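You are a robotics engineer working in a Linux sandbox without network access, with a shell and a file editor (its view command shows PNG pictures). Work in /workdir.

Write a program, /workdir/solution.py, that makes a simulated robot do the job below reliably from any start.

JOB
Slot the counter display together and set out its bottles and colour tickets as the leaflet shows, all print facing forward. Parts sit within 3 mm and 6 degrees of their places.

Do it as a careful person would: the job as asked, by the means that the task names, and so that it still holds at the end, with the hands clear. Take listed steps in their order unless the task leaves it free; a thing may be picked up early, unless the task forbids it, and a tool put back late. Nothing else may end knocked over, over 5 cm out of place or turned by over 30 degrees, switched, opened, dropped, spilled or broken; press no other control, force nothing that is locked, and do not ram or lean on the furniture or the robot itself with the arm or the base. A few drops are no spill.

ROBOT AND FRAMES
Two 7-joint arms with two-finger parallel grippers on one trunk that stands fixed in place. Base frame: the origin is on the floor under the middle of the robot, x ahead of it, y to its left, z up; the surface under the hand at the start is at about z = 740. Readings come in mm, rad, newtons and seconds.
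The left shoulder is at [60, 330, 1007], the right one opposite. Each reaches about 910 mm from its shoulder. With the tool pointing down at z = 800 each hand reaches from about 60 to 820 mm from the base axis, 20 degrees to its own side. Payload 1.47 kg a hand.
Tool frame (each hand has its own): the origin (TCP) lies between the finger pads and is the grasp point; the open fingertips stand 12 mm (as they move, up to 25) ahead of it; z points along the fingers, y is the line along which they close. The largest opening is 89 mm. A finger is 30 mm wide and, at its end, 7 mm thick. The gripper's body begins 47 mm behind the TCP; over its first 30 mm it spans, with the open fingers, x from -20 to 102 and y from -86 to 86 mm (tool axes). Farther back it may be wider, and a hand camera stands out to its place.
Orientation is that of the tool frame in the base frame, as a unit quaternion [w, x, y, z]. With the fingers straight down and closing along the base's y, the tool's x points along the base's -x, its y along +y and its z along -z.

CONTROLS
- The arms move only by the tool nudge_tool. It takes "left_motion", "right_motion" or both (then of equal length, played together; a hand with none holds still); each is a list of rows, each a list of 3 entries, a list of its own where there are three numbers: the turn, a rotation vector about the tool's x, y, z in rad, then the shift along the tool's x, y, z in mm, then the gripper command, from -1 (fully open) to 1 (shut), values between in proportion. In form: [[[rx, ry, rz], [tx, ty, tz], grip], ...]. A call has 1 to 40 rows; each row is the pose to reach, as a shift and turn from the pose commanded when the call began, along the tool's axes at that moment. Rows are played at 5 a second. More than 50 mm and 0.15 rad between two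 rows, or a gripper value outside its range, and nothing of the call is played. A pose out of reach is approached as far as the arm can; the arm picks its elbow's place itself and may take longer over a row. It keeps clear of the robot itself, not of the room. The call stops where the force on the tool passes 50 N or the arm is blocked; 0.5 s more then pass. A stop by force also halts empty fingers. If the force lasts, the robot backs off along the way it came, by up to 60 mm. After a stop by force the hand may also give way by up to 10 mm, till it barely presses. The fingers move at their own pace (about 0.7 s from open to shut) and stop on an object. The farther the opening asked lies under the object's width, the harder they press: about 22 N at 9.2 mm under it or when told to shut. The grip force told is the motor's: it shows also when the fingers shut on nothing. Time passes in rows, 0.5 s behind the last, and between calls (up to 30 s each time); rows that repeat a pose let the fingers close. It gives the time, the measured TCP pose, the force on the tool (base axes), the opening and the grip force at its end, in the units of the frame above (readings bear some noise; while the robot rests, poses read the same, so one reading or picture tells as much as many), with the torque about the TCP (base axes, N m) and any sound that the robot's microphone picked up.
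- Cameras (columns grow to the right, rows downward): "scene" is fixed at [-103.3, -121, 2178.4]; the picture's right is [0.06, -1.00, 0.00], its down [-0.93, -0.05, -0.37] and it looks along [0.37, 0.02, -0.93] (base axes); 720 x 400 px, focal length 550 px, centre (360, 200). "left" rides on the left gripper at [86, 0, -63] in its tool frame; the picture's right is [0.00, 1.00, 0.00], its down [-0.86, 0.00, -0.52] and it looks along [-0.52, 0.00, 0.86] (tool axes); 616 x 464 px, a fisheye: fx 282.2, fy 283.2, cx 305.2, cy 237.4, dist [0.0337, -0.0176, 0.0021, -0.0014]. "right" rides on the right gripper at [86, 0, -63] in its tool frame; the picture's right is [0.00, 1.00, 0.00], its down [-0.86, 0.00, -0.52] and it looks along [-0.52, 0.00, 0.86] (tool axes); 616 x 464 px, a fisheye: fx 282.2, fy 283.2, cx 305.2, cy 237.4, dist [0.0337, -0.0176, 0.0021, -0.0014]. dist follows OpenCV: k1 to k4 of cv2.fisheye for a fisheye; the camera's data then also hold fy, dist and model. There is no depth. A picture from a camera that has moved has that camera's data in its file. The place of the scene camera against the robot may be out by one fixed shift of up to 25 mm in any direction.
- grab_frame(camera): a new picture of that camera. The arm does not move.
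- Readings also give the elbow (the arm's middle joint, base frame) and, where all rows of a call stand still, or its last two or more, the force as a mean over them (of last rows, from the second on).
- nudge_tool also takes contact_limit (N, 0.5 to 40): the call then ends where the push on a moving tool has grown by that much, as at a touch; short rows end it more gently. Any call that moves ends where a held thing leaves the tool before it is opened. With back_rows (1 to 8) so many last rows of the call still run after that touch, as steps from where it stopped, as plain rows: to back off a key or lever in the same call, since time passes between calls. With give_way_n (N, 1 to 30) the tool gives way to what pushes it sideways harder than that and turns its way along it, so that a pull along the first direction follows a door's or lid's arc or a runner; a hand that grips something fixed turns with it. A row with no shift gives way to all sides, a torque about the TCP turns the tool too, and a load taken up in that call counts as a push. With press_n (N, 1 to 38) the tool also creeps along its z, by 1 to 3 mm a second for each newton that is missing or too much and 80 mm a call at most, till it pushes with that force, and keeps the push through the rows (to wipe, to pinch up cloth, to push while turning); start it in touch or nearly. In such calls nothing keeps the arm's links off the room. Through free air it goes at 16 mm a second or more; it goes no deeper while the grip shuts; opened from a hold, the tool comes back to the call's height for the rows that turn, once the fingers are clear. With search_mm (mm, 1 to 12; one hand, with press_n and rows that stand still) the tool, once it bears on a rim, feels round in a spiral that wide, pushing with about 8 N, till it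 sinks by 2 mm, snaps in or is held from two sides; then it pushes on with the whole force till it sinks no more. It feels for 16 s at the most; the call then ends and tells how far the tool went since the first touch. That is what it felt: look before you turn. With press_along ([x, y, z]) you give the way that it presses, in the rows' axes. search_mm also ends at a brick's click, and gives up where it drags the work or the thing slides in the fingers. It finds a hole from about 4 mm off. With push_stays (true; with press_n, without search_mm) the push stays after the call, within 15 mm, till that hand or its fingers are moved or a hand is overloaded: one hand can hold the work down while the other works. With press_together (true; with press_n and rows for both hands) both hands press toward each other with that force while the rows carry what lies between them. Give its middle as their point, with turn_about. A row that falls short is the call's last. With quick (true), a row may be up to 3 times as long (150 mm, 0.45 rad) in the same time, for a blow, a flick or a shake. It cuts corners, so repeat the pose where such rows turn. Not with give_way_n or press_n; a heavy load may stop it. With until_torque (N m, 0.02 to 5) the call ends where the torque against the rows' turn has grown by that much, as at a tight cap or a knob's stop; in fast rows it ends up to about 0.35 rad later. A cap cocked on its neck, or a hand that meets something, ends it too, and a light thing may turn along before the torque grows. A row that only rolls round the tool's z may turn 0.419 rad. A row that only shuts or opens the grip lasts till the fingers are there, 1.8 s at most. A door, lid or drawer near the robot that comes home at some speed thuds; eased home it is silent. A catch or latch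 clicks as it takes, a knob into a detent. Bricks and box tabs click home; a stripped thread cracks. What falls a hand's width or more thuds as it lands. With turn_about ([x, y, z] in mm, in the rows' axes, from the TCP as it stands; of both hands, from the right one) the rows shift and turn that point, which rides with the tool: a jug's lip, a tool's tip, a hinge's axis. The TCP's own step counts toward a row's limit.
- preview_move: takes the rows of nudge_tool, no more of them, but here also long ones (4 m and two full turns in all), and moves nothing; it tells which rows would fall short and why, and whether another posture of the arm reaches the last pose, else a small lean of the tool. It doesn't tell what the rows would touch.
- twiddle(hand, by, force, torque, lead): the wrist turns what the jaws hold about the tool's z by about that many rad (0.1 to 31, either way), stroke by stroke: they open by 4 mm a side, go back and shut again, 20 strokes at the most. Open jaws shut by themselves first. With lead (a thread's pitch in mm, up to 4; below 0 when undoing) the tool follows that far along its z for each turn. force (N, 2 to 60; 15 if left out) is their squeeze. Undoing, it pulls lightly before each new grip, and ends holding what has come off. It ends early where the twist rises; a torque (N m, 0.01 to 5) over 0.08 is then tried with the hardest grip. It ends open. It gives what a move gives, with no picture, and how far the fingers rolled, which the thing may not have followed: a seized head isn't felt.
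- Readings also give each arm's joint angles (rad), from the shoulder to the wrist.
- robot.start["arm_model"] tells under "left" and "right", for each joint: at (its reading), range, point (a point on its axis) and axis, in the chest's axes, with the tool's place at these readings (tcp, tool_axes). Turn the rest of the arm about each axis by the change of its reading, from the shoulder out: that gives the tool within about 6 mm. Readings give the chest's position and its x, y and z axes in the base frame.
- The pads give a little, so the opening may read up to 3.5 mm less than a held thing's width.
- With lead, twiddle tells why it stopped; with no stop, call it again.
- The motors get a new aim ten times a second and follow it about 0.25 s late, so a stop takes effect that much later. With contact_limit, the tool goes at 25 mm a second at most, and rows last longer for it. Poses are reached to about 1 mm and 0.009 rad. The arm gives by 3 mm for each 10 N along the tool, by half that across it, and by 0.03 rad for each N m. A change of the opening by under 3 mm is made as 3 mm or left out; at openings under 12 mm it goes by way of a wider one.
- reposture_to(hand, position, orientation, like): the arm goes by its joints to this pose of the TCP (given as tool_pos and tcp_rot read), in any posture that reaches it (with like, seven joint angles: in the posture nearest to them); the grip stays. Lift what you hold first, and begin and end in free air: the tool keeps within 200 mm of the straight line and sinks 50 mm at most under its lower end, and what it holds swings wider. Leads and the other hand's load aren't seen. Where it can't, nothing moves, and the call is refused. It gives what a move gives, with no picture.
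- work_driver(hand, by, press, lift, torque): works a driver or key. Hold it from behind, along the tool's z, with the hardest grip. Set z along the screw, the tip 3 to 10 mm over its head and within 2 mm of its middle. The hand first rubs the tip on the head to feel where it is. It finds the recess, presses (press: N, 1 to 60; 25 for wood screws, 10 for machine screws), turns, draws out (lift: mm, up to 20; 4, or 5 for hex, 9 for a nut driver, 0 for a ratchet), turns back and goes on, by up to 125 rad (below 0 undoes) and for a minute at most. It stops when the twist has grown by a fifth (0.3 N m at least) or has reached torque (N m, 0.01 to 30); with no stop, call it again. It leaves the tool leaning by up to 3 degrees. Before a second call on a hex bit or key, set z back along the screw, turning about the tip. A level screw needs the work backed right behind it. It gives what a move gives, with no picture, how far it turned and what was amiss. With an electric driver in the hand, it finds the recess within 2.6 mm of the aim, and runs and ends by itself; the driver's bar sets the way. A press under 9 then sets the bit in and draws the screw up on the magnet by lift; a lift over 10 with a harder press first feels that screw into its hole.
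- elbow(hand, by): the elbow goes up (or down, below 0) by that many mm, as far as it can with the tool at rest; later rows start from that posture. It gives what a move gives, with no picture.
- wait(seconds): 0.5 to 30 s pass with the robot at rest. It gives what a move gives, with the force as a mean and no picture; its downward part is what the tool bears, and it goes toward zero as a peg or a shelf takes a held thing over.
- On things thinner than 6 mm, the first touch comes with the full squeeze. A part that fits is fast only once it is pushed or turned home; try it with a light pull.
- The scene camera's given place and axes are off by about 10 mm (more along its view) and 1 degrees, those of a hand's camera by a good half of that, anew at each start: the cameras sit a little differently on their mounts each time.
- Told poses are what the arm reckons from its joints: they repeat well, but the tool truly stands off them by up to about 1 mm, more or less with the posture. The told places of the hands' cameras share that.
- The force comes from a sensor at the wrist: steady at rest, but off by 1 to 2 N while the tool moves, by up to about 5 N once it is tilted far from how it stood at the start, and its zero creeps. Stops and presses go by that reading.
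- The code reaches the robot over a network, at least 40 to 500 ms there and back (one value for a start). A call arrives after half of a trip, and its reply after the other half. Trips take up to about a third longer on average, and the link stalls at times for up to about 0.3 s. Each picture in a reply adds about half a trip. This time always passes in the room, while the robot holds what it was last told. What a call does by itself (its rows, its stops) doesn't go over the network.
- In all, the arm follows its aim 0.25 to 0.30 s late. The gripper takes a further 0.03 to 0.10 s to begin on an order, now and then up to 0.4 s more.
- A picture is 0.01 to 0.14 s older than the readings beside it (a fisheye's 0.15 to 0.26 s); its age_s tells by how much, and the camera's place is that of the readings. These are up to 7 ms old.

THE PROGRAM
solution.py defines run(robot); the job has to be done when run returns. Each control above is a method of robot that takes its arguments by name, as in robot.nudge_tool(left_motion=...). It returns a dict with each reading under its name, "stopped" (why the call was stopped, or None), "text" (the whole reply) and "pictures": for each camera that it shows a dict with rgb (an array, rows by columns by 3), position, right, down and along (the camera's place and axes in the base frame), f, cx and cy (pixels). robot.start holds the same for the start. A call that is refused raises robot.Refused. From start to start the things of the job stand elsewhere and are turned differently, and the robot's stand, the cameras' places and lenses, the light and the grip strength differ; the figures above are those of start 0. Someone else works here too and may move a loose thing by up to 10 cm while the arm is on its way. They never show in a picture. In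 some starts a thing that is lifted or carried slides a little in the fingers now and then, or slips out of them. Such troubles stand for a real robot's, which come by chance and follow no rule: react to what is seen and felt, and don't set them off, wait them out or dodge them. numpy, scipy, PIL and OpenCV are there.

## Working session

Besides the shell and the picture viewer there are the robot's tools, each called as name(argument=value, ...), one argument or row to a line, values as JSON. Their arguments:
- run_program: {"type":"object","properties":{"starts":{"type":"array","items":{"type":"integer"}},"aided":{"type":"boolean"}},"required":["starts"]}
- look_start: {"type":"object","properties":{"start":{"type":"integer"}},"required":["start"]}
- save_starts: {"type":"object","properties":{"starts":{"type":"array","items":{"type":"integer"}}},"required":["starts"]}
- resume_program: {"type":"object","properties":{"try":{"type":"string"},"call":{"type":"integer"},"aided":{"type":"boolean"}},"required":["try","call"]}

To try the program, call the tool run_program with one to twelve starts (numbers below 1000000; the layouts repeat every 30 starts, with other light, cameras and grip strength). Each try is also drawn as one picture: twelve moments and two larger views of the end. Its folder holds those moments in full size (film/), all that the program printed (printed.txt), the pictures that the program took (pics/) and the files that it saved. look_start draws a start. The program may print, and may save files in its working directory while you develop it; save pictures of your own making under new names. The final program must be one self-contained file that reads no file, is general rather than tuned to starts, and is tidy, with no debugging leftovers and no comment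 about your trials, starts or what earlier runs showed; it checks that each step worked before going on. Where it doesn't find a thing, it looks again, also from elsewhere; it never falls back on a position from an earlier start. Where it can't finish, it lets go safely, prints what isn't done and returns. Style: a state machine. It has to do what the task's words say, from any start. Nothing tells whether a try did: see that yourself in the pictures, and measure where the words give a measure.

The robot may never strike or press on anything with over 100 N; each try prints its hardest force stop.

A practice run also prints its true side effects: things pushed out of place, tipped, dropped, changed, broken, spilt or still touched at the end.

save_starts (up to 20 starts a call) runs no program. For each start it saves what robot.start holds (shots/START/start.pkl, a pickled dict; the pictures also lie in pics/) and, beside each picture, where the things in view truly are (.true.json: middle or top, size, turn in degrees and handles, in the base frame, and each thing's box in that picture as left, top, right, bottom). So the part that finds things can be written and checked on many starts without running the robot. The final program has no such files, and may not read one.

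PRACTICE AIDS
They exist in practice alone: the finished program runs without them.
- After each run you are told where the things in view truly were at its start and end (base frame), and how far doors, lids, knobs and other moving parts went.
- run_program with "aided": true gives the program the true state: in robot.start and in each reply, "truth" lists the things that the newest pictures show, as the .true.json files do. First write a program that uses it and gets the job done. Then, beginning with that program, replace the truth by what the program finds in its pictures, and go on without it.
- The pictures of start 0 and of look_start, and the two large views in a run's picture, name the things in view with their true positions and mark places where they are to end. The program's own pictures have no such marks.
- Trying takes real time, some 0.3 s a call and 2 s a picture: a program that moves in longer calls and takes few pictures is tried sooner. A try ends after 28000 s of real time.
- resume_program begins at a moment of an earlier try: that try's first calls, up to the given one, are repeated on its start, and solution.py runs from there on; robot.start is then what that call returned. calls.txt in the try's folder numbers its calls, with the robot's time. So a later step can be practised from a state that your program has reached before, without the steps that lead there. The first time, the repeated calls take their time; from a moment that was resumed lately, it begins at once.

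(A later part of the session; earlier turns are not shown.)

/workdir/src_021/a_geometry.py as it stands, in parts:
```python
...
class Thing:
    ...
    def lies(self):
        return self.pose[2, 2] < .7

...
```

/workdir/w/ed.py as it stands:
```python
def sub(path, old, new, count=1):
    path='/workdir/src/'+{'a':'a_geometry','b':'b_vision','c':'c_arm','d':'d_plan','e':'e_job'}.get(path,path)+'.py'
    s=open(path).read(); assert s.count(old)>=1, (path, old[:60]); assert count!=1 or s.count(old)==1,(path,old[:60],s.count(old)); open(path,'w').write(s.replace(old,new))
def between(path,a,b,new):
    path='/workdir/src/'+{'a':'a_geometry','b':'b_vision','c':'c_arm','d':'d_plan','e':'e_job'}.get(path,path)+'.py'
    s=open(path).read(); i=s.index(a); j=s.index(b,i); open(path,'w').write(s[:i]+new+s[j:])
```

run_program(
  starts=[112,113,114,115,116,117,118,119,120,121,122,123],
  aided=true,
)

```text
start 112: the program crashed; ended at 1549 s after 877 calls; force stops 0; side effects: none; picture: runs/021_start112/film.png
truly, at the start (base frame, mm): stepped side panel middle [602.0, -175.0, 819.0], turned -90.0 degrees; stepped side panel middle [602.0, -221.0, 819.0], turned -90.0 degrees; tall header sign middle [675.0, 285.0, 828.0], turned -90.0 degrees; low front sign middle [640.0, 285.0, 770.0], turned -90.0 degrees; cross rail middle [602.0, 285.0, 764.0], turned -90.0 degrees; cross rail middle [564.0, 285.0, 764.0], turned -90.0 degrees; cream display tier middle [498.0, 285.0, 754.0], turned -90.0 degrees; small dummy bottle middle [474.0, -181.0, 800.0], turned -90.0 degrees; small dummy bottle middle [414.0, -162.0, 800.0], turned -10.0 degrees; small dummy bottle middle [569.0, -415.0, 800.0], turned -118.0 degrees; small dummy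 bottle middle [566.0, -296.0, 800.0], turned -155.0 degrees; gold display tier middle [409.0, 363.0, 754.0], turned 99.0 degrees; tall dummy bottle middle [682.0, -401.0, 812.0], turned -13.0 degrees; tall dummy bottle middle [642.0, -293.0, 812.0], turned -90.0 degrees; tall dummy bottle middle [410.0, -343.0, 812.0], turned 173.0 degrees; tall dummy bottle middle [367.0, -97.0, 812.0], turned 126.0 degrees
truly, at the end (base frame, mm): stepped side panel middle [591.0, 107.0, 825.0], turned -90.0 degrees; stepped side panel middle [592.0, -117.0, 825.0], turned -90.0 degrees; tall header sign middle [659.0, -5.0, 930.0], turned -90.0 degrees; low front sign middle [522.0, -5.0, 790.0], turned -90.0 degrees; cross rail middle [632.0, -4.0, 820.0], turned -90.0 degrees; cream display tier middle [555.0, -5.0, 806.0], turned -90.0 degrees; small dummy bottle middle [555.0, 73.0, 856.0], turned -90.0 degrees; small dummy bottle middle [555.0, 21.0, 856.0], turned -10.0 degrees; small dummy bottle middle [555.0, -31.0, 856.0], turned -118.0 degrees; small dummy bottle middle [555.0, -83.0, 856.0], turned -155.0 degrees; gold display tier middle [615.0, -5.0, 842.0], turned 90.0 degrees; tall dummy bottle middle [614.0, 73.0, 904.0], turned -13.0 degrees; tall dummy bottle middle [615.0, 21.0, 904.0], turned -90.0 degrees; tall dummy bottle middle [615.0, -31.0, 904.0], turned 173.0 degrees; tall dummy bottle middle [616.0, -83.0, 904.0], turned 126.0 degrees; colour ticket middle [408.0, -62.0, 765.0], turned -179.0 degrees
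Traceback (most recent call last):
  File "solution.py", line 2344, in run
    job.run(job.raise_arms)
    ~~~~~~~^^^^^^^^^^^^^^^^
  File "solution.py", line 1409, in run
    state = state()
  File "solution.py", line 2353, in limited
    return choose()
  File "solution.py", line 1840, in choose
    in_the_way += [thing] * (thing.kind == 'bottle' and thing.lies() or thing.kind == 'ticket' and thing.astray)
                  ~~~~~~~~^~~~~~~~~~~~~~~~~~~~~~~~~~~~~~~~~~~~~~~~~~~~~~~~~~~~~~~~~~~~~~~~~~~~~~~~~~~~~~~~~~~~~~
TypeError: can't multiply sequence by non-int of type 'numpy.bool'

start 113: the program ran to its end; ended at 1837 s after 792 calls; force stops 0; side effects: none; picture: runs/021_start113/film.png
truly, at the start (base frame, mm): stepped side panel middle [702.0, -75.0, 819.0], turned -90.0 degrees; stepped side panel middle [702.0, -121.0, 819.0], turned -90.0 degrees; tall header sign middle [775.0, 385.0, 828.0], turned -90.0 degrees; low front sign middle [740.0, 385.0, 770.0], turned -90.0 degrees; cross rail middle [702.0, 385.0, 764.0], turned -90.0 degrees; cross rail middle [664.0, 385.0, 764.0], turned -90.0 degrees; cream display tier middle [598.0, 385.0, 754.0], turned -90.0 degrees; small dummy bottle middle [574.0, -81.0, 800.0], turned -90.0 degrees; small dummy bottle middle [508.0, -81.0, 800.0], turned -90.0 degrees; small dummy bottle middle [523.0, -248.0, 800.0], turned 179.0 degrees; small dummy bottle middle [592.0, -306.0, 800.0], turned 18.0 degrees; gold display tier middle [516.0, 385.0, 754.0], turned -90.0 degrees; tall dummy bottle middle [768.0, -274.0, 812.0], turned -143.0 degrees; tall dummy bottle middle [729.0, -178.0, 812.0], turned 145.0 degrees; tall dummy bottle middle [640.0, -182.0, 812.0], turned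 99.0 degrees; tall dummy bottle middle [466.0, -225.0, 812.0], turned -152.0 degrees
truly, at the end (base frame, mm): stepped side panel middle [692.0, 207.0, 825.0], turned -90.0 degrees; stepped side panel middle [692.0, -17.0, 825.0], turned -90.0 degrees; tall header sign middle [759.0, 95.0, 930.0], turned -90.0 degrees; low front sign middle [622.0, 95.0, 790.0], turned -90.0 degrees; cross rail middle [732.0, 95.0, 820.0], turned -90.0 degrees; cross rail middle [673.0, 95.0, 784.0], turned -90.0 degrees; cream display tier middle [655.0, 95.0, 806.0], turned -90.0 degrees; small dummy bottle middle [574.0, -81.0, 800.0], turned -90.0 degrees; small dummy bottle middle [508.0, -81.0, 800.0], turned -90.0 degrees; small dummy bottle middle [523.0, -248.0, 800.0], turned 179.0 degrees; small dummy bottle middle [592.0, -306.0, 800.0], turned 18.0 degrees; gold display tier middle [574.0, 239.0, 765.0], turned -94.0 degrees; tall dummy bottle middle [768.0, -274.0, 812.0], turned -143.0 degrees; tall dummy bottle middle [729.0, -178.0, 812.0], turned 145.0 degrees; tall dummy bottle middle [640.0, -182.0, 812.0], turned 99.0 degrees; tall dummy bottle middle [466.0, -225.0, 812.0], turned -152.0 degrees
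not done: gold tier, tall amber bottle, tall blue bottle, tall white bottle, tall black bottle, small amber bottle, small blue bottle, small white bottle, small black bottle, amber ticket, blue ticket, white ticket, black ticket

start 114: the program ran to its end; ended at 3851 s after 1605 calls; force stops 0; side effects: none; picture: runs/021_start114/film.png
truly, at the start (base frame, mm): stepped side panel middle [552.0, -175.0, 819.0], turned -90.0 degrees; stepped side panel middle [552.0, -221.0, 819.0], turned -90.0 degrees; tall header sign middle [625.0, 285.0, 828.0], turned -90.0 degrees; low front sign middle [590.0, 285.0, 770.0], turned -90.0 degrees; cross rail middle [552.0, 285.0, 764.0], turned -90.0 degrees; cross rail middle [514.0, 285.0, 764.0], turned -90.0 degrees; cream display tier middle [448.0, 285.0, 754.0], turned -90.0 degrees; small dummy bottle middle [426.0, -204.0, 800.0], turned -123.0 degrees; small dummy bottle middle [358.0, -181.0, 800.0], turned -90.0 degrees; small dummy bottle middle [583.0, -423.0, 800.0], turned 93.0 degrees; small dummy bottle middle [398.0, -349.0, 800.0], turned 149.0 degrees; gold display tier middle [366.0, 285.0, 754.0], turned -90.0 degrees; tall dummy bottle middle [639.0, -373.0, 812.0], turned -101.0 degrees; tall dummy bottle middle [587.0, -310.0, 812.0], turned 53.0 degrees; tall dummy bottle middle [331.0, -351.0, 812.0], turned -79.0 degrees; tall dummy bottle middle [519.0, -271.0, 812.0], turned 46.0 degrees
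truly, at the end (base frame, mm): stepped side panel middle [542.0, 107.0, 825.0], turned -90.0 degrees; stepped side panel middle [542.0, -117.0, 825.0], turned -90.0 degrees; tall header sign middle [609.0, -5.0, 930.0], turned -90.0 degrees; low front sign middle [472.0, -5.0, 790.0], turned -90.0 degrees; cross rail middle [529.0, 286.0, 758.0], turned -90.0 degrees; cross rail middle [522.0, -5.0, 784.0], turned 90.0 degrees; cream display tier middle [505.0, -5.0, 806.0], turned -90.0 degrees; small dummy bottle middle [426.0, -204.0, 800.0], turned -123.0 degrees; small dummy bottle middle [358.0, -181.0, 800.0], turned -90.0 degrees; small dummy bottle middle [583.0, -423.0, 800.0], turned 93.0 degrees; small dummy bottle middle [398.0, -349.0, 800.0], turned 149.0 degrees; gold display tier middle [566.0, -5.0, 842.0], turned 90.0 degrees; tall dummy bottle middle [565.0, 73.0, 904.0], turned -101.0 degrees; tall dummy bottle middle [587.0, -310.0, 812.0], turned 53.0 degrees; tall dummy bottle middle [331.0, -351.0, 812.0], turned -79.0 degrees; tall dummy bottle middle [519.0, -271.0, 812.0], turned 46.0 degrees
not done: rear rail, tall amber bottle, tall blue bottle, tall white bottle, tall black bottle, small amber bottle, small blue bottle, small white bottle, small black bottle, amber ticket, blue ticket, white ticket, black ticket

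start 115: the program ran to its end; ended at 2671 s after 1230 calls; force stops 0; side effects: none; picture: runs/021_start115/film.png
truly, at the start (base frame, mm): stepped side panel middle [602.0, -125.0, 819.0], turned -90.0 degrees; stepped side panel middle [602.0, -171.0, 819.0], turned -90.0 degrees; tall header sign middle [675.0, 335.0, 828.0], turned -90.0 degrees; low front sign middle [640.0, 335.0, 770.0], turned -90.0 degrees; cross rail middle [602.0, 335.0, 764.0], turned -90.0 degrees; cross rail middle [564.0, 335.0, 764.0], turned -90.0 degrees; cream display tier middle [496.0, 357.0, 754.0], turned 96.0 degrees; small dummy bottle middle [455.0, -110.0, 800.0], turned -97.0 degrees; small dummy bottle middle [408.0, -131.0, 800.0], turned -90.0 degrees; small dummy bottle middle [383.0, 47.0, 800.0], turned 21.0 degrees; small dummy bottle middle [494.0, -329.0, 800.0], turned -59.0 degrees; gold display tier middle [416.0, 335.0, 754.0], turned -90.0 degrees; tall dummy bottle middle [415.0, -280.0, 812.0], turned 157.0 degrees; tall dummy bottle middle [689.0, -265.0, 812.0], turned 75.0 degrees; tall dummy bottle middle [535.0, -264.0, 812.0], turned 69.0 degrees; tall dummy bottle middle [592.0, -471.0, 758.0], turned 179.0 degrees
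truly, at the end (base frame, mm): stepped side panel middle [592.0, 157.0, 825.0], turned -90.0 degrees; stepped side panel middle [592.0, -67.0, 825.0], turned -90.0 degrees; tall header sign middle [659.0, 45.0, 930.0], turned -90.0 degrees; low front sign middle [522.0, 45.0, 790.0], turned -90.0 degrees; cross rail middle [632.0, 46.0, 820.0], turned -90.0 degrees; cross rail middle [572.0, 45.0, 784.0], turned -90.0 degrees; cream display tier middle [555.0, 45.0, 806.0], turned 90.0 degrees; small dummy bottle middle [455.0, -110.0, 800.0], turned -97.0 degrees; small dummy bottle middle [408.0, -131.0, 800.0], turned -90.0 degrees; small dummy bottle middle [383.0, 47.0, 800.0], turned 21.0 degrees; small dummy bottle middle [494.0, -329.0, 800.0], turned -59.0 degrees; gold display tier middle [416.0, 335.0, 754.0], turned -90.0 degrees; tall dummy bottle middle [415.0, -280.0, 812.0], turned 157.0 degrees; tall dummy bottle middle [764.0, -344.0, 758.0], turned 16.0 degrees; tall dummy bottle middle [535.0, -264.0, 812.0], turned 69.0 degrees; tall dummy bottle middle [592.0, -471.0, 758.0], turned 179.0 degrees
not done: gold tier, tall amber bottle, tall blue bottle, tall white bottle, tall black bottle, small amber bottle, small blue bottle, small white bottle, small black bottle, amber ticket, blue ticket, white ticket, black ticket

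start 116: the program crashed; ended at 1370 s after 735 calls; force stops 0; side effects: none; picture: runs/021_start116/film.png
truly, at the start (base frame, mm): stepped side panel middle [602.0, -25.0, 819.0], turned -90.0 degrees; stepped side panel middle [602.0, -71.0, 819.0], turned -90.0 degrees; tall header sign middle [675.0, 435.0, 828.0], turned -90.0 degrees; low front sign middle [640.0, 435.0, 770.0], turned -90.0 degrees; cross rail middle [602.0, 435.0, 764.0], turned -90.0 degrees; cross rail middle [564.0, 435.0, 764.0], turned -90.0 degrees; cream display tier middle [498.0, 435.0, 754.0], turned -90.0 degrees; small dummy bottle middle [474.0, -31.0, 800.0], turned -90.0 degrees; small dummy bottle middle [412.0, -4.0, 800.0], turned 22.0 degrees; small dummy bottle middle [547.0, -110.0, 800.0], turned 55.0 degrees; small dummy bottle middle [384.0, 52.0, 800.0], turned -161.0 degrees; gold display tier middle [416.0, 435.0, 754.0], turned -90.0 degrees; tall dummy bottle middle [581.0, -207.0, 812.0], turned 165.0 degrees; tall dummy bottle middle [690.0, -143.0, 812.0], turned -157.0 degrees; tall dummy bottle middle [512.0, -284.0, 812.0], turned -52.0 degrees; tall dummy bottle middle [436.0, -152.0, 812.0], turned -80.0 degrees
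truly, at the end (base frame, mm): stepped side panel middle [592.0, 257.0, 825.0], turned -90.0 degrees; stepped side panel middle [592.0, 33.0, 825.0], turned -90.0 degrees; tall header sign middle [659.0, 144.0, 930.0], turned -90.0 degrees; low front sign middle [522.0, 145.0, 790.0], turned -90.0 degrees; cross rail middle [632.0, 145.0, 820.0], turned -90.0 degrees; cross rail middle [572.0, 145.0, 784.0], turned -90.0 degrees; cream display tier middle [554.0, 145.0, 806.0], turned -90.0 degrees; small dummy bottle middle [474.0, -31.0, 800.0], turned -90.0 degrees; small dummy bottle middle [412.0, -4.0, 800.0], turned 22.0 degrees; small dummy bottle middle [547.0, -110.0, 800.0], turned 55.0 degrees; small dummy bottle middle [384.0, 52.0, 800.0], turned -161.0 degrees; gold display tier middle [615.0, 145.0, 842.0], turned -90.0 degrees; tall dummy bottle middle [614.0, 224.0, 904.0], turned 165.0 degrees; tall dummy bottle middle [615.0, 171.0, 904.0], turned -152.0 degrees; tall dummy bottle middle [592.0, -201.0, 766.0], turned -159.0 degrees; tall dummy bottle middle [614.0, 67.0, 904.0], turned -73.0 degrees
Traceback (most recent call last):
  File "solution.py", line 2344, in run
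    job.run(job.raise_arms)
    ~~~~~~~^^^^^^^^^^^^^^^^
  File "solution.py", line 1409, in run
    state = state()
  File "solution.py", line 2353, in limited
    return choose()
  File "solution.py", line 1840, in choose
    in_the_way += [thing] * (thing.kind == 'bottle' and thing.lies() or thing.kind == 'ticket' and thing.astray)
                  ~~~~~~~~^~~~~~~~~~~~~~~~~~~~~~~~~~~~~~~~~~~~~~~~~~~~~~~~~~~~~~~~~~~~~~~~~~~~~~~~~~~~~~~~~~~~~~
TypeError: can't multiply sequence by non-int of type 'numpy.bool'

start 117: the program ran to its end; ended at 1597 s after 751 calls; force stops 0; side effects: none; picture: runs/021_start117/film.png
truly, at the start (base frame, mm): stepped side panel middle [552.0, -125.0, 819.0], turned -90.0 degrees; stepped side panel middle [552.0, -171.0, 819.0], turned -90.0 degrees; tall header sign middle [625.0, 335.0, 828.0], turned -90.0 degrees; low front sign middle [590.0, 335.0, 770.0], turned -90.0 degrees; cross rail middle [552.0, 335.0, 764.0], turned -90.0 degrees; cross rail middle [514.0, 335.0, 764.0], turned -90.0 degrees; cream display tier middle [447.0, 373.0, 754.0], turned -95.0 degrees; small dummy bottle middle [404.0, -125.0, 800.0], turned -99.0 degrees; small dummy bottle middle [355.0, -152.0, 800.0], turned -178.0 degrees; small dummy bottle middle [636.0, -326.0, 800.0], turned -106.0 degrees; small dummy bottle middle [327.0, -99.0, 800.0], turned 5.0 degrees; gold display tier middle [366.0, 335.0, 754.0], turned -90.0 degrees; tall dummy bottle middle [529.0, -370.0, 812.0], turned -45.0 degrees; tall dummy bottle middle [549.0, -215.0, 812.0], turned 1.0 degrees; tall dummy bottle middle [456.0, -366.0, 812.0], turned 87.0 degrees; tall dummy bottle middle [363.0, -296.0, 812.0], turned -109.0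 degrees
truly, at the end (base frame, mm): stepped side panel middle [542.0, 157.0, 825.0], turned -90.0 degrees; stepped side panel middle [542.0, -67.0, 825.0], turned -90.0 degrees; tall header sign middle [609.0, 45.0, 930.0], turned -90.0 degrees; low front sign middle [472.0, 45.0, 790.0], turned -90.0 degrees; cross rail middle [582.0, 45.0, 820.0], turned -90.0 degrees; cross rail middle [522.0, 45.0, 784.0], turned -90.0 degrees; cream display tier middle [505.0, 45.0, 806.0], turned -90.0 degrees; small dummy bottle middle [404.0, -125.0, 800.0], turned -99.0 degrees; small dummy bottle middle [355.0, -152.0, 800.0], turned -178.0 degrees; small dummy bottle middle [636.0, -326.0, 800.0], turned -106.0 degrees; small dummy bottle middle [327.0, -99.0, 800.0], turned 5.0 degrees; gold display tier middle [565.0, 45.0, 842.0], turned -90.0 degrees; tall dummy bottle middle [565.0, 123.0, 904.0], turned -45.0 degrees; tall dummy bottle middle [549.0, -215.0, 812.0], turned 1.0 degrees; tall dummy bottle middle [456.0, -366.0, 812.0], turned 87.0 degrees; tall dummy bottle middle [363.0, -296.0, 812.0], turned -109.0 degrees
not done: tall amber bottle, tall blue bottle, tall white bottle, tall black bottle, small amber bottle, small blue bottle, small white bottle, small black bottle, amber ticket, blue ticket, white ticket, black ticket

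start 118: the program ran to its end; ended at 1458 s after 786 calls; force stops 0; side effects: none; picture: runs/021_start118/film.png
truly, at the start (base frame, mm): stepped side panel middle [702.0, -175.0, 819.0], turned -90.0 degrees; stepped side panel middle [702.0, -221.0, 819.0], turned -90.0 degrees; tall header sign middle [775.0, 285.0, 828.0], turned -90.0 degrees; low front sign middle [740.0, 285.0, 770.0], turned -90.0 degrees; cross rail middle [702.0, 285.0, 764.0], turned -90.0 degrees; cross rail middle [664.0, 285.0, 764.0], turned -90.0 degrees; cream display tier middle [621.0, 318.0, 754.0], turned 89.0 degrees; small dummy bottle middle [561.0, -215.0, 800.0], turned -131.0 degrees; small dummy bottle middle [508.0, -181.0, 800.0], turned -90.0 degrees; small dummy bottle middle [593.0, -364.0, 800.0], turned -148.0 degrees; small dummy bottle middle [560.0, -274.0, 800.0], turned 7.0 degrees; gold display tier middle [516.0, 285.0, 754.0], turned -90.0 degrees; tall dummy bottle middle [649.0, -426.0, 812.0], turned -43.0 degrees; tall dummy bottle middle [723.0, -329.0, 812.0], turned 165.0 degrees; tall dummy bottle middle [581.0, -424.0, 812.0], turned 71.0 degrees; tall dummy bottle middle [745.0, -441.0, 812.0], turned 47.0 degrees
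truly, at the end (base frame, mm): stepped side panel middle [692.0, 107.0, 825.0], turned -90.0 degrees; stepped side panel middle [692.0, -117.0, 825.0], turned -90.0 degrees; tall header sign middle [759.0, -5.0, 930.0], turned -90.0 degrees; low front sign middle [622.0, -4.0, 790.0], turned -90.0 degrees; cross rail middle [732.0, -5.0, 820.0], turned -90.0 degrees; cross rail middle [672.0, -5.0, 784.0], turned -90.0 degrees; cream display tier middle [655.0, -4.0, 806.0], turned 90.0 degrees; small dummy bottle middle [561.0, -215.0, 800.0], turned -131.0 degrees; small dummy bottle middle [508.0, -181.0, 800.0], turned -90.0 degrees; small dummy bottle middle [593.0, -364.0, 800.0], turned -148.0 degrees; small dummy bottle middle [560.0, -274.0, 800.0], turned 7.0 degrees; gold display tier middle [715.0, -4.0, 842.0], turned -90.0 degrees; tall dummy bottle middle [715.0, 74.0, 904.0], turned -40.0 degrees; tall dummy bottle middle [723.0, -329.0, 812.0], turned 165.0 degrees; tall dummy bottle middle [581.0, -424.0, 812.0], turned 71.0 degrees; tall dummy bottle middle [745.0, -441.0, 812.0], turned 47.0 degrees
not done: tall amber bottle, tall blue bottle, tall white bottle, tall black bottle, small amber bottle, small blue bottle, small white bottle, small black bottle, amber ticket, blue ticket, white ticket, black ticket

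start 119: the program ran to its end; ended at 1904 s after 1037 calls; force stops 1, the hardest at 50 N; side effects: none; picture: runs/021_start119/film.png
truly, at the start (base frame, mm): stepped side panel middle [502.0, -225.0, 819.0], turned -90.0 degrees; stepped side panel middle [502.0, -271.0, 819.0], turned -90.0 degrees; tall header sign middle [575.0, 235.0, 828.0], turned -90.0 degrees; low front sign middle [540.0, 235.0, 770.0], turned -90.0 degrees; cross rail middle [502.0, 235.0, 764.0], turned -90.0 degrees; cross rail middle [464.0, 235.0, 764.0], turned -90.0 degrees; cream display tier middle [398.0, 235.0, 754.0], turned -90.0 degrees; small dummy bottle middle [374.0, -231.0, 800.0], turned -90.0 degrees; small dummy bottle middle [306.0, -215.0, 800.0], turned 176.0 degrees; small dummy bottle middle [298.0, -372.0, 800.0], turned -40.0 degrees; small dummy bottle middle [377.0, -378.0, 800.0], turned -79.0 degrees; gold display tier middle [295.0, 315.0, 754.0], turned -93.0 degrees; tall dummy bottle middle [581.0, -417.0, 812.0], turned -49.0 degrees; tall dummy bottle middle [542.0, -343.0, 812.0], turned -90.0 degrees; tall dummy bottle middle [443.0, -408.0, 812.0], turned -21.0 degrees; tall dummy bottle middle [355.0, -458.0, 812.0], turned 147.0 degrees
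truly, at the end (base frame, mm): stepped side panel middle [492.0, 57.0, 825.0], turned -90.0 degrees; stepped side panel middle [492.0, -167.0, 825.0], turned -90.0 degrees; tall header sign middle [559.0, -55.0, 930.0], turned -90.0 degrees; low front sign middle [422.0, -55.0, 790.0], turned -90.0 degrees; cross rail middle [532.0, -55.0, 820.0], turned 90.0 degrees; cross rail middle [472.0, -54.0, 784.0], turned 90.0 degrees; cream display tier middle [455.0, -55.0, 806.0], turned -90.0 degrees; small dummy bottle middle [374.0, -231.0, 800.0], turned -90.0 degrees; small dummy bottle middle [306.0, -215.0, 800.0], turned 176.0 degrees; small dummy bottle middle [298.0, -372.0, 800.0], turned -40.0 degrees; small dummy bottle middle [377.0, -378.0, 800.0], turned -79.0 degrees; gold display tier middle [515.0, -55.0, 842.0], turned 90.0 degrees; tall dummy bottle middle [516.0, 22.0, 904.0], turned -48.0 degrees; tall dummy bottle middle [542.0, -343.0, 812.0], turned -90.0 degrees; tall dummy bottle middle [443.0, -408.0, 812.0], turned -21.0 degrees; tall dummy bottle middle [355.0, -458.0, 812.0], turned 147.0 degrees
not done: tall amber bottle, tall blue bottle, tall white bottle, tall black bottle, small amber bottle, small blue bottle, small white bottle, small black bottle, amber ticket, blue ticket, white ticket, black ticket

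start 120: the program ran to its end; ended at 1327 s after 671 calls; force stops 0; side effects: none; picture: runs/021_start120/film.png
truly, at the start (base frame, mm): stepped side panel middle [552.0, -175.0, 819.0], turned -90.0 degrees; stepped side panel middle [552.0, -221.0, 819.0], turned -90.0 degrees; tall header sign middle [625.0, 285.0, 828.0], turned -90.0 degrees; low front sign middle [590.0, 285.0, 770.0], turned -90.0 degrees; cross rail middle [552.0, 285.0, 764.0], turned -90.0 degrees; cross rail middle [514.0, 285.0, 764.0], turned -90.0 degrees; cream display tier middle [448.0, 285.0, 754.0], turned -90.0 degrees; small dummy bottle middle [436.0, -205.0, 800.0], turned 144.0 degrees; small dummy bottle middle [358.0, -181.0, 800.0], turned -90.0 degrees; small dummy bottle middle [499.0, -267.0, 800.0], turned 12.0 degrees; small dummy bottle middle [334.0, -17.0, 800.0], turned 128.0 degrees; gold display tier middle [366.0, 285.0, 754.0], turned -90.0 degrees; tall dummy bottle middle [409.0, -408.0, 812.0], turned -12.0 degrees; tall dummy bottle middle [626.0, -328.0, 812.0], turned -16.0 degrees; tall dummy bottle middle [490.0, -390.0, 812.0], turned 96.0 degrees; tall dummy bottle middle [348.0, -301.0, 812.0], turned -115.0 degrees
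truly, at the end (base frame, mm): stepped side panel middle [542.0, 107.0, 825.0], turned -90.0 degrees; stepped side panel middle [542.0, -117.0, 825.0], turned -90.0 degrees; tall header sign middle [609.0, -5.0, 930.0], turned -90.0 degrees; low front sign middle [472.0, -5.0, 790.0], turned -90.0 degrees; cross rail middle [582.0, -5.0, 820.0], turned -90.0 degrees; cross rail middle [522.0, -5.0, 784.0], turned -90.0 degrees; cream display tier middle [504.0, -5.0, 806.0], turned -90.0 degrees; small dummy bottle middle [436.0, -205.0, 800.0], turned 144.0 degrees; small dummy bottle middle [358.0, -181.0, 800.0], turned -90.0 degrees; small dummy bottle middle [499.0, -267.0, 800.0], turned 12.0 degrees; small dummy bottle middle [334.0, -17.0, 800.0], turned 128.0 degrees; gold display tier middle [565.0, -5.0, 842.0], turned -90.0 degrees; tall dummy bottle middle [565.0, 73.0, 904.0], turned -12.0 degrees; tall dummy bottle middle [626.0, -328.0, 812.0], turned -16.0 degrees; tall dummy bottle middle [490.0, -390.0, 812.0], turned 96.0 degrees; tall dummy bottle middle [348.0, -301.0, 812.0], turned -115.0 degrees
not done: tall amber bottle, tall blue bottle, tall white bottle, tall black bottle, small amber bottle, small blue bottle, small white bottle, small black bottle, amber ticket, blue ticket, white ticket, black ticket

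start 121: the program crashed; ended at 1020 s after 535 calls; force stops 0; side effects: none; picture: runs/021_start121/film.png
truly, at the start (base frame, mm): stepped side panel middle [702.0, -75.0, 819.0], turned -90.0 degrees; stepped side panel middle [702.0, -121.0, 819.0], turned -90.0 degrees; tall header sign middle [775.0, 385.0, 828.0], turned -90.0 degrees; low front sign middle [740.0, 385.0, 770.0], turned -90.0 degrees; cross rail middle [702.0, 385.0, 764.0], turned -90.0 degrees; cross rail middle [664.0, 385.0, 764.0], turned -90.0 degrees; cream display tier middle [598.0, 385.0, 754.0], turned -90.0 degrees; small dummy bottle middle [557.0, 16.0, 800.0], turned -98.0 degrees; small dummy bottle middle [501.0, -65.0, 800.0], turned -100.0 degrees; small dummy bottle middle [564.0, -302.0, 800.0], turned -31.0 degrees; small dummy bottle middle [779.0, -312.0, 800.0], turned 55.0 degrees; gold display tier middle [509.0, 395.0, 754.0], turned -84.0 degrees; tall dummy bottle middle [677.0, -272.0, 812.0], turned -135.0 degrees; tall dummy bottle middle [742.0, -193.0, 812.0], turned -90.0 degrees; tall dummy bottle middle [563.0, -189.0, 812.0], turned -114.0 degrees; tall dummy bottle middle [585.0, -412.0, 758.0], turned 172.0 degrees
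truly, at the end (base frame, mm): stepped side panel middle [691.0, 207.0, 825.0], turned -90.0 degrees; stepped side panel middle [692.0, -17.0, 825.0], turned -90.0 degrees; tall header sign middle [759.0, 95.0, 930.0], turned -90.0 degrees; low front sign middle [622.0, 96.0, 790.0], turned -90.0 degrees; cross rail middle [731.0, 95.0, 820.0], turned -90.0 degrees; cross rail middle [671.0, 96.0, 784.0], turned -90.0 degrees; cream display tier middle [654.0, 95.0, 806.0], turned -90.0 degrees; small dummy bottle middle [557.0, 16.0, 800.0], turned -98.0 degrees; small dummy bottle middle [501.0, -65.0, 800.0], turned -100.0 degrees; small dummy bottle middle [564.0, -302.0, 800.0], turned -31.0 degrees; small dummy bottle middle [779.0, -312.0, 800.0], turned 55.0 degrees; gold display tier middle [715.0, 96.0, 842.0], turned -90.0 degrees; tall dummy bottle middle [590.0, 289.0, 766.0], turned 35.0 degrees; tall dummy bottle middle [731.0, 158.0, 866.0], turned 7.0 degrees; tall dummy bottle middle [563.0, -189.0, 812.0], turned -114.0 degrees; tall dummy bottle middle [585.0, -412.0, 758.0], turned 172.0 degrees
Traceback (most recent call last):
  File "solution.py", line 2344, in run
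    job.run(job.raise_arms)
    ~~~~~~~^^^^^^^^^^^^^^^^
  File "solution.py", line 1409, in run
    state = state()
  File "solution.py", line 2353, in limited
    return choose()
  File "solution.py", line 1840, in choose
    in_the_way += [thing] * (thing.kind == 'bottle' and thing.lies() or thing.kind == 'ticket' and thing.astray)
                  ~~~~~~~~^~~~~~~~~~~~~~~~~~~~~~~~~~~~~~~~~~~~~~~~~~~~~~~~~~~~~~~~~~~~~~~~~~~~~~~~~~~~~~~~~~~~~~
TypeError: can't multiply sequence by non-int of type 'numpy.bool'

start 122: the program ran to its end; ended at 1337 s after 676 calls; force stops 0; side effects: none; picture: runs/021_start122/film.png
truly, at the start (base frame, mm): stepped side panel middle [702.0, -175.0, 819.0], turned -90.0 degrees; stepped side panel middle [702.0, -221.0, 819.0], turned -90.0 degrees; tall header sign middle [775.0, 285.0, 828.0], turned -90.0 degrees; low front sign middle [740.0, 285.0, 770.0], turned -90.0 degrees; cross rail middle [702.0, 285.0, 764.0], turned -90.0 degrees; cross rail middle [664.0, 285.0, 764.0], turned -90.0 degrees; cream display tier middle [598.0, 285.0, 754.0], turned -90.0 degrees; small dummy bottle middle [574.0, -181.0, 800.0], turned -90.0 degrees; small dummy bottle middle [508.0, -181.0, 800.0], turned -90.0 degrees; small dummy bottle middle [615.0, -263.0, 800.0], turned -69.0 degrees; small dummy bottle middle [570.0, -415.0, 800.0], turned -113.0 degrees; gold display tier middle [502.0, 365.0, 754.0], turned -97.0 degrees; tall dummy bottle middle [528.0, -272.0, 812.0], turned -68.0 degrees; tall dummy bottle middle [707.0, -298.0, 812.0], turned 57.0 degrees; tall dummy bottle middle [471.0, -53.0, 812.0], turned 135.0 degrees; tall dummy bottle middle [767.0, -415.0, 812.0], turned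 -156.0 degrees
truly, at the end (base frame, mm): stepped side panel middle [691.0, 107.0, 825.0], turned -90.0 degrees; stepped side panel middle [692.0, -117.0, 825.0], turned -90.0 degrees; tall header sign middle [717.0, 305.0, 765.0], turned -91.0 degrees; low front sign middle [622.0, -6.0, 790.0], turned -90.0 degrees; cross rail middle [731.0, -5.0, 820.0], turned -90.0 degrees; cross rail middle [671.0, -5.0, 784.0], turned -90.0 degrees; cream display tier middle [654.0, -5.0, 806.0], turned 90.0 degrees; small dummy bottle middle [574.0, -181.0, 800.0], turned -90.0 degrees; small dummy bottle middle [508.0, -181.0, 800.0], turned -90.0 degrees; small dummy bottle middle [615.0, -263.0, 800.0], turned -69.0 degrees; small dummy bottle middle [570.0, -415.0, 800.0], turned -113.0 degrees; gold display tier middle [714.0, -5.0, 842.0], turned -90.0 degrees; tall dummy bottle middle [714.0, 73.0, 904.0], turned -68.0 degrees; tall dummy bottle middle [707.0, -298.0, 812.0], turned 57.0 degrees; tall dummy bottle middle [471.0, -53.0, 812.0], turned 135.0 degrees; tall dummy bottle middle [767.0, -415.0, 812.0], turned -156.0 degrees
not done: header sign, tall amber bottle, tall blue bottle, tall white bottle, tall black bottle, small amber bottle, small blue bottle, small white bottle, small black bottle, amber ticket, blue ticket, white ticket, black ticket

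start 123: the program did not end by itself; ended at 1098 s after 534 calls; force stops 0; side effects: none; picture: runs/021_start123/film.png
truly, at the start (base frame, mm): stepped side panel middle [652.0, -25.0, 819.0], turned -90.0 degrees; stepped side panel middle [652.0, -71.0, 819.0], turned -90.0 degrees; tall header sign middle [725.0, 435.0, 828.0], turned -90.0 degrees; low front sign middle [690.0, 435.0, 770.0], turned -90.0 degrees; cross rail middle [652.0, 435.0, 764.0], turned -90.0 degrees; cross rail middle [614.0, 435.0, 764.0], turned -90.0 degrees; cream display tier middle [808.0, 369.0, 746.0], turned 89.0 degrees; small dummy bottle middle [524.0, -31.0, 800.0], turned -90.0 degrees; small dummy bottle middle [468.0, -77.0, 800.0], turned -103.0 degrees; small dummy bottle middle [619.0, -207.0, 800.0], turned 66.0 degrees; small dummy bottle middle [452.0, -191.0, 800.0], turned 39.0 degrees; gold display tier middle [466.0, 435.0, 754.0], turned -90.0 degrees; tall dummy bottle middle [706.0, -293.0, 812.0], turned 23.0 degrees; tall dummy bottle middle [657.0, -132.0, 812.0], turned 35.0 degrees; tall dummy bottle middle [560.0, -164.0, 812.0], turned -176.0 degrees; tall dummy bottle middle [734.0, -218.0, 812.0], turned -108.0 degrees
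truly, at the end (base frame, mm): stepped side panel middle [642.0, 257.0, 825.0], turned -90.0 degrees; stepped side panel middle [642.0, 33.0, 825.0], turned -90.0 degrees; tall header sign middle [709.0, 145.0, 930.0], turned -90.0 degrees; low front sign middle [572.0, 146.0, 790.0], turned -90.0 degrees; cross rail middle [622.0, 145.0, 784.0], turned -90.0 degrees; cream display tier middle [604.0, 145.0, 806.0], turned -90.0 degrees; small dummy bottle middle [524.0, -31.0, 800.0], turned -90.0 degrees; small dummy bottle middle [468.0, -77.0, 800.0], turned -103.0 degrees; small dummy bottle middle [619.0, -207.0, 800.0], turned 66.0 degrees; small dummy bottle middle [452.0, -191.0, 800.0], turned 39.0 degrees; gold display tier middle [665.0, 145.0, 842.0], turned -90.0 degrees; tall dummy bottle middle [639.0, -417.0, 758.0], turned 24.0 degrees; tall dummy bottle middle [665.0, 171.0, 904.0], turned 35.0 degrees; tall dummy bottle middle [562.0, -161.0, 812.0], turned 169.0 degrees; tall dummy bottle middle [734.0, -218.0, 812.0], turned -108.0 degrees; colour ticket middle [472.0, 113.0, 764.0], turned -90.0 degrees
```

```bash
cd /workdir/w; python - <<'E'
from ed import *
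sub('e',"""        in_the_way += [thing] * (thing.kind == 'bottle' and thing.lies() or thing.kind == 'ticket' and thing.astray)
""","""        if thing.kind == 'bottle' and thing.lies() or thing.kind == 'ticket' and thing.astray:
            in_the_way.append(thing)
""")
E
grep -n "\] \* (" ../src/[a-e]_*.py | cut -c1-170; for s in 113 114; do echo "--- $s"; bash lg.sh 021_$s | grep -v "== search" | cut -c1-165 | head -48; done
```

```text
../src/b_vision.py:53:        return local[..., :2] * (bent / radius)[..., None] * self.focal + self.centre
../src/b_vision.py:124:    line = pixels[:, None] + steps[:, None] * (across * size)[:, None]
../src/b_vision.py:126:    deep = view.matching(colours, view.project(points - np.minimum(radius, 8) * normals))[:, None] * (radius > 3)
../src/d_plan.py:287:            middles = [drawn(arms[1], 0 * self.costs)] * (length - 2)
../src/e_job.py:316:            barred = joined(grown(others, 3), placed(self.room, joined(LEAFLET, *[CLOTH] * (thing.colour == 'teal'))))
../src/e_job.py:464:                views = views[-3:] * (enough < .5) + self.tour(arm, sights)
--- 113
   0 #0 NOTE profile early
 305 #150 NOTE harness drop middle rail 16 19 [-12.  -0. 131.]
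 307 #151 SOUND heard: thud
 309 #152 TROUBLE the middle rail left the fingers
 365 #177 found middle rail [0.85] [-9.3  1.4 28.5] r[ 3.7 -0.7 -1.4] err [-0.5 -3.7  2.6] tilt 4
 376 #181 f12 hover 1 0.93 middle rail mv [ 1.1 -1.1 -0.1] [-0.1 -0.3  0.1] [-8.3  0.3 28.4] r[ 3.6 -1.  -1.3] err [ 0.4 -4.8  2.4] tilt 4
 702 #354 f28 hover 1 0.8 header sign mv [ 0.3 -2.7  0.2] [ 0.  -4.9  0.1] [-18.1 289.  -18.7] r[-0.  -5.7  0.1] err [ 0. -1. -1.] tilt 5
 705 #355 NOTE back off header sign
 873 #430 NOTE harness drop cream tier 4 17 [-85. 289.  73.]
 877 #432 TROUBLE the cream tier left the fingers
1054 #512 NOTE harness drop gold tier 12 18 [-69. 132. 116.]
1057 #514 TROUBLE the gold tier left the fingers
1129 #544 found gold tier [0.46, 0.35, 0.18, -0.81] [-105.1  143.2   -6.9] r[ -1.  -27.9  -3.8] err [ 1.  -0.7 -0.5] tilt 28
1204 #564 NOTE no relay
1204 #564 NOTE no grasp gold tier
1204 #564 NOTE no relay
1204 #564 NOTE no grasp gold tier
1257 #589 found gold tier [0.18, 0.19, 0.29, -0.84] [-105.3  143.1   -6.9] r[-43.4   1.5 170.8] err [ 0.8 -0.7 -0.5] tilt 28
1331 #611 NOTE no relay
1331 #611 NOTE no grasp gold tier
1380 #634 found gold tier [0.18, 0.28, 0.18, -0.84] [-105.4  143.1   -6.9] r[ -1.  -28.2  -3.9] err [ 0.8 -0.8 -0.5] tilt 28
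1457 #656 NOTE no relay
1457 #656 NOTE no grasp gold tier
1506 #679 found gold tier [0.5, 0.18, 0.19, 0.28, -0.85] [-105.3  143.    -7. ] r[-43.3   1.5 170.8] err [ 0.8 -0.8 -0.6] tilt 28
1583 #701 NOTE no relay
1583 #701 NOTE no grasp gold tier
1631 #723 found gold tier [0.19, 0.15, -0.84] [-105.3  143.    -6.9] r[ -1.  -28.5  -3.8] err [ 0.8 -0.8 -0.5] tilt 28
1705 #744 NOTE no relay
1705 #744 NOTE no grasp gold tier
1755 #767 found gold tier [0.19, 0.16, 0.31, -0.85] [-105.4  143.1   -6.9] r[-43.3   1.5 170.8] err [ 0.7 -0.7 -0.5] tilt 28
1837 #792 END ['gold tier', 'tall amber bottle', 'tall blue bottle', 'tall white bottle', 'tall black bottle', 'small amber bottle', 'small blue bottle', 'small whit
--- 114
   0 #0 NOTE profile early
 210 #84 NOTE harness drop left side panel 5 13 [  16. -107.   57.]
 214 #86 TROUBLE the left side panel left the fingers
 288 #115 found left side panel [-0.82] [  34.2 -149.9    2.3] r[-88.4  16.3 -15.9] err [ 0.5 -1.  -0.1] tilt 90
 437 #172 f6 held 2 0.84 right side panel mv [ 1.8 -1.2 -5.5] [-0.3 -1.1  0. ] err [ 0.3 -0.9  0.5] tilt 1
 520 #224 TROUBLE the right side panel does not go in
     [right side panel: 18 contacts]
 664 #301 TROUBLE the right side panel does not go in
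     [right side panel: 18 contacts]
 784 #373 TROUBLE the right side panel does not go in
     [right side panel: 18 contacts]
 786 #374 == put_back right side panel real 1679
1180 #561 NOTE harness drop middle rail 3 19 [-20. 288.  61.]
1185 #563 TROUBLE the middle rail left the fingers
1360 #633 NOTE harness drop rear rail 3 22 [  7. 291.  61.]
1365 #635 TROUBLE the rear rail left the fingers
1452 #670 found rear rail [-0.89] [  6.8 290.9 -18.7] r[  0.2   0.  179.9] err [-0.1 -0.7 -0.6] tilt 0
1533 #699 NOTE no grasp front sign
     [middle rail: 9 contacts]
1692 #770 f31 hover 1 0.56 rear rail mv [-1.6 -0.2 -0.2] [-0.2  0.4  0.1] [  8.4 290.9 -18.8] r[   0.9    0.3 -180. ] err [12.4 -0.8  5.3] tilt 60
1699 #773 NOTE back off rear rail
1780 #806 found rear rail [0.47, -0.9] [  9.9 291.1 -16.9] r[-88.9   0.2 156.5] err [ 0.3 -0.5 -0.6] tilt 60
1859 #834 NOTE no relay
1859 #834 NOTE no grasp rear rail
1859 #834 NOTE no grasp front sign
1859 #834 NOTE no relay
1859 #834 NOTE no grasp rear rail
1955 #870 found rear rail [0.49, -0.9] [  9.7 291.2 -16.6] r[-88.7   0.3 156.6] err [ 0.1 -0.4 -0.3] tilt 60
2030 #895 NOTE no grasp front sign
2030 #895 NOTE no relay
2030 #895 NOTE no grasp rear rail
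2119 #928 found rear rail [0.47, -0.89] [  9.6 290.9 -16.5] r[ -0.2 -58.7   0. ] err [ 0.  -0.7 -0.1] tilt 60
2195 #953 NOTE no relay
2195 #953 NOTE no grasp rear rail
2281 #985 found rear rail [0.48, -0.9] [  9.8 291.  -16.5] r[-88.9   0.3 156.5] err [ 0.2 -0.6 -0.2] tilt 60
2360 #1012 NOTE no relay
2360 #1012 NOTE no grasp rear rail
2450 #1045 found rear rail [0.5, -0.89] [  9.8 291.1 -16.7] r[ -0.2 -59.2  -0. ] err [ 0.2 -0.5 -0.4] tilt 60
2525 #1070 NOTE no grasp front sign
2525 #1070 NOTE no relay
2525 #1070 NOTE no grasp rear rail
2618 #1105 found rear rail [0.47, -0.89] [  9.6 291.  -16.5] r[ -0.2 -58.8  -0. ] err [ 0.1 -0.6 -0.2] tilt 60
2697 #1132 NOTE no relay
2697 #1132 NOTE no grasp rear rail
2784 #1165 found rear rail [0.49, -0.89] [  9.8 291.  -16.5] r[ -0.1 -59.2  -0. ] err [ 0.2 -0.6 -0.2] tilt 60
2947 #1231 NOTE no relay
2947 #1231 NOTE no grasp rear rail
3026 #1262 found rear rail [0.46, -0.9] [  9.7 291.1 -16.6] r[ -0.3 -59.1  -0. ] err [ 0.1 -0.5 -0.3] tilt 60
```

```bash
cd /workdir/w; for s in 123; do echo "--- $s"; bash lg.sh 021_$s | cut -c1-165 | head -30; tail -5 ../runs/021_start123/log.txt | cut -c1-200; cat ../runs/021_start123/printed.txt | tail -5; tail -2 ../runs/021_start123/calls.txt | cut -c1-200; done
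```

```text
--- 123
   0 #0 NOTE profile late
 648 #320 f26 hover 1 0.83 header sign mv [-1.6  1.5 -0. ] [-0.   0.4  0.1] [-21.5 290.7 -18.4] r[0.1 0.8 0. ] err [-1.   2.7  0.2] tilt 0
 897 #444 NOTE harness drop tall amber bottle 7 51 [  73. -438.  117.]
 899 #445 SOUND heard: thud
 901 #446 TROUBLE the tall amber bottle left the fingers
 908 #449 == search tall amber bottle real 1733
1023 #503 NOTE harness drop tall white bottle 7 19 [ -64. -281.  107.]
1025 #504 SOUND heard: thud
1027 #505 TROUBLE the tall white bottle left the fingers
1034 #507 == search tall white bottle real 1893
1023 #503 NOTE harness drop tall white bottle 7 19 [ -64. -281.  107.]
1025 #504 SOUND heard: thud
1027 #505 TROUBLE the tall white bottle left the fingers
1027 #505 == recover tall white bottle real 1888
1034 #507 == search tall white bottle real 1893
533 1097.5 s wait
534 1097.7 s grab_frame
```

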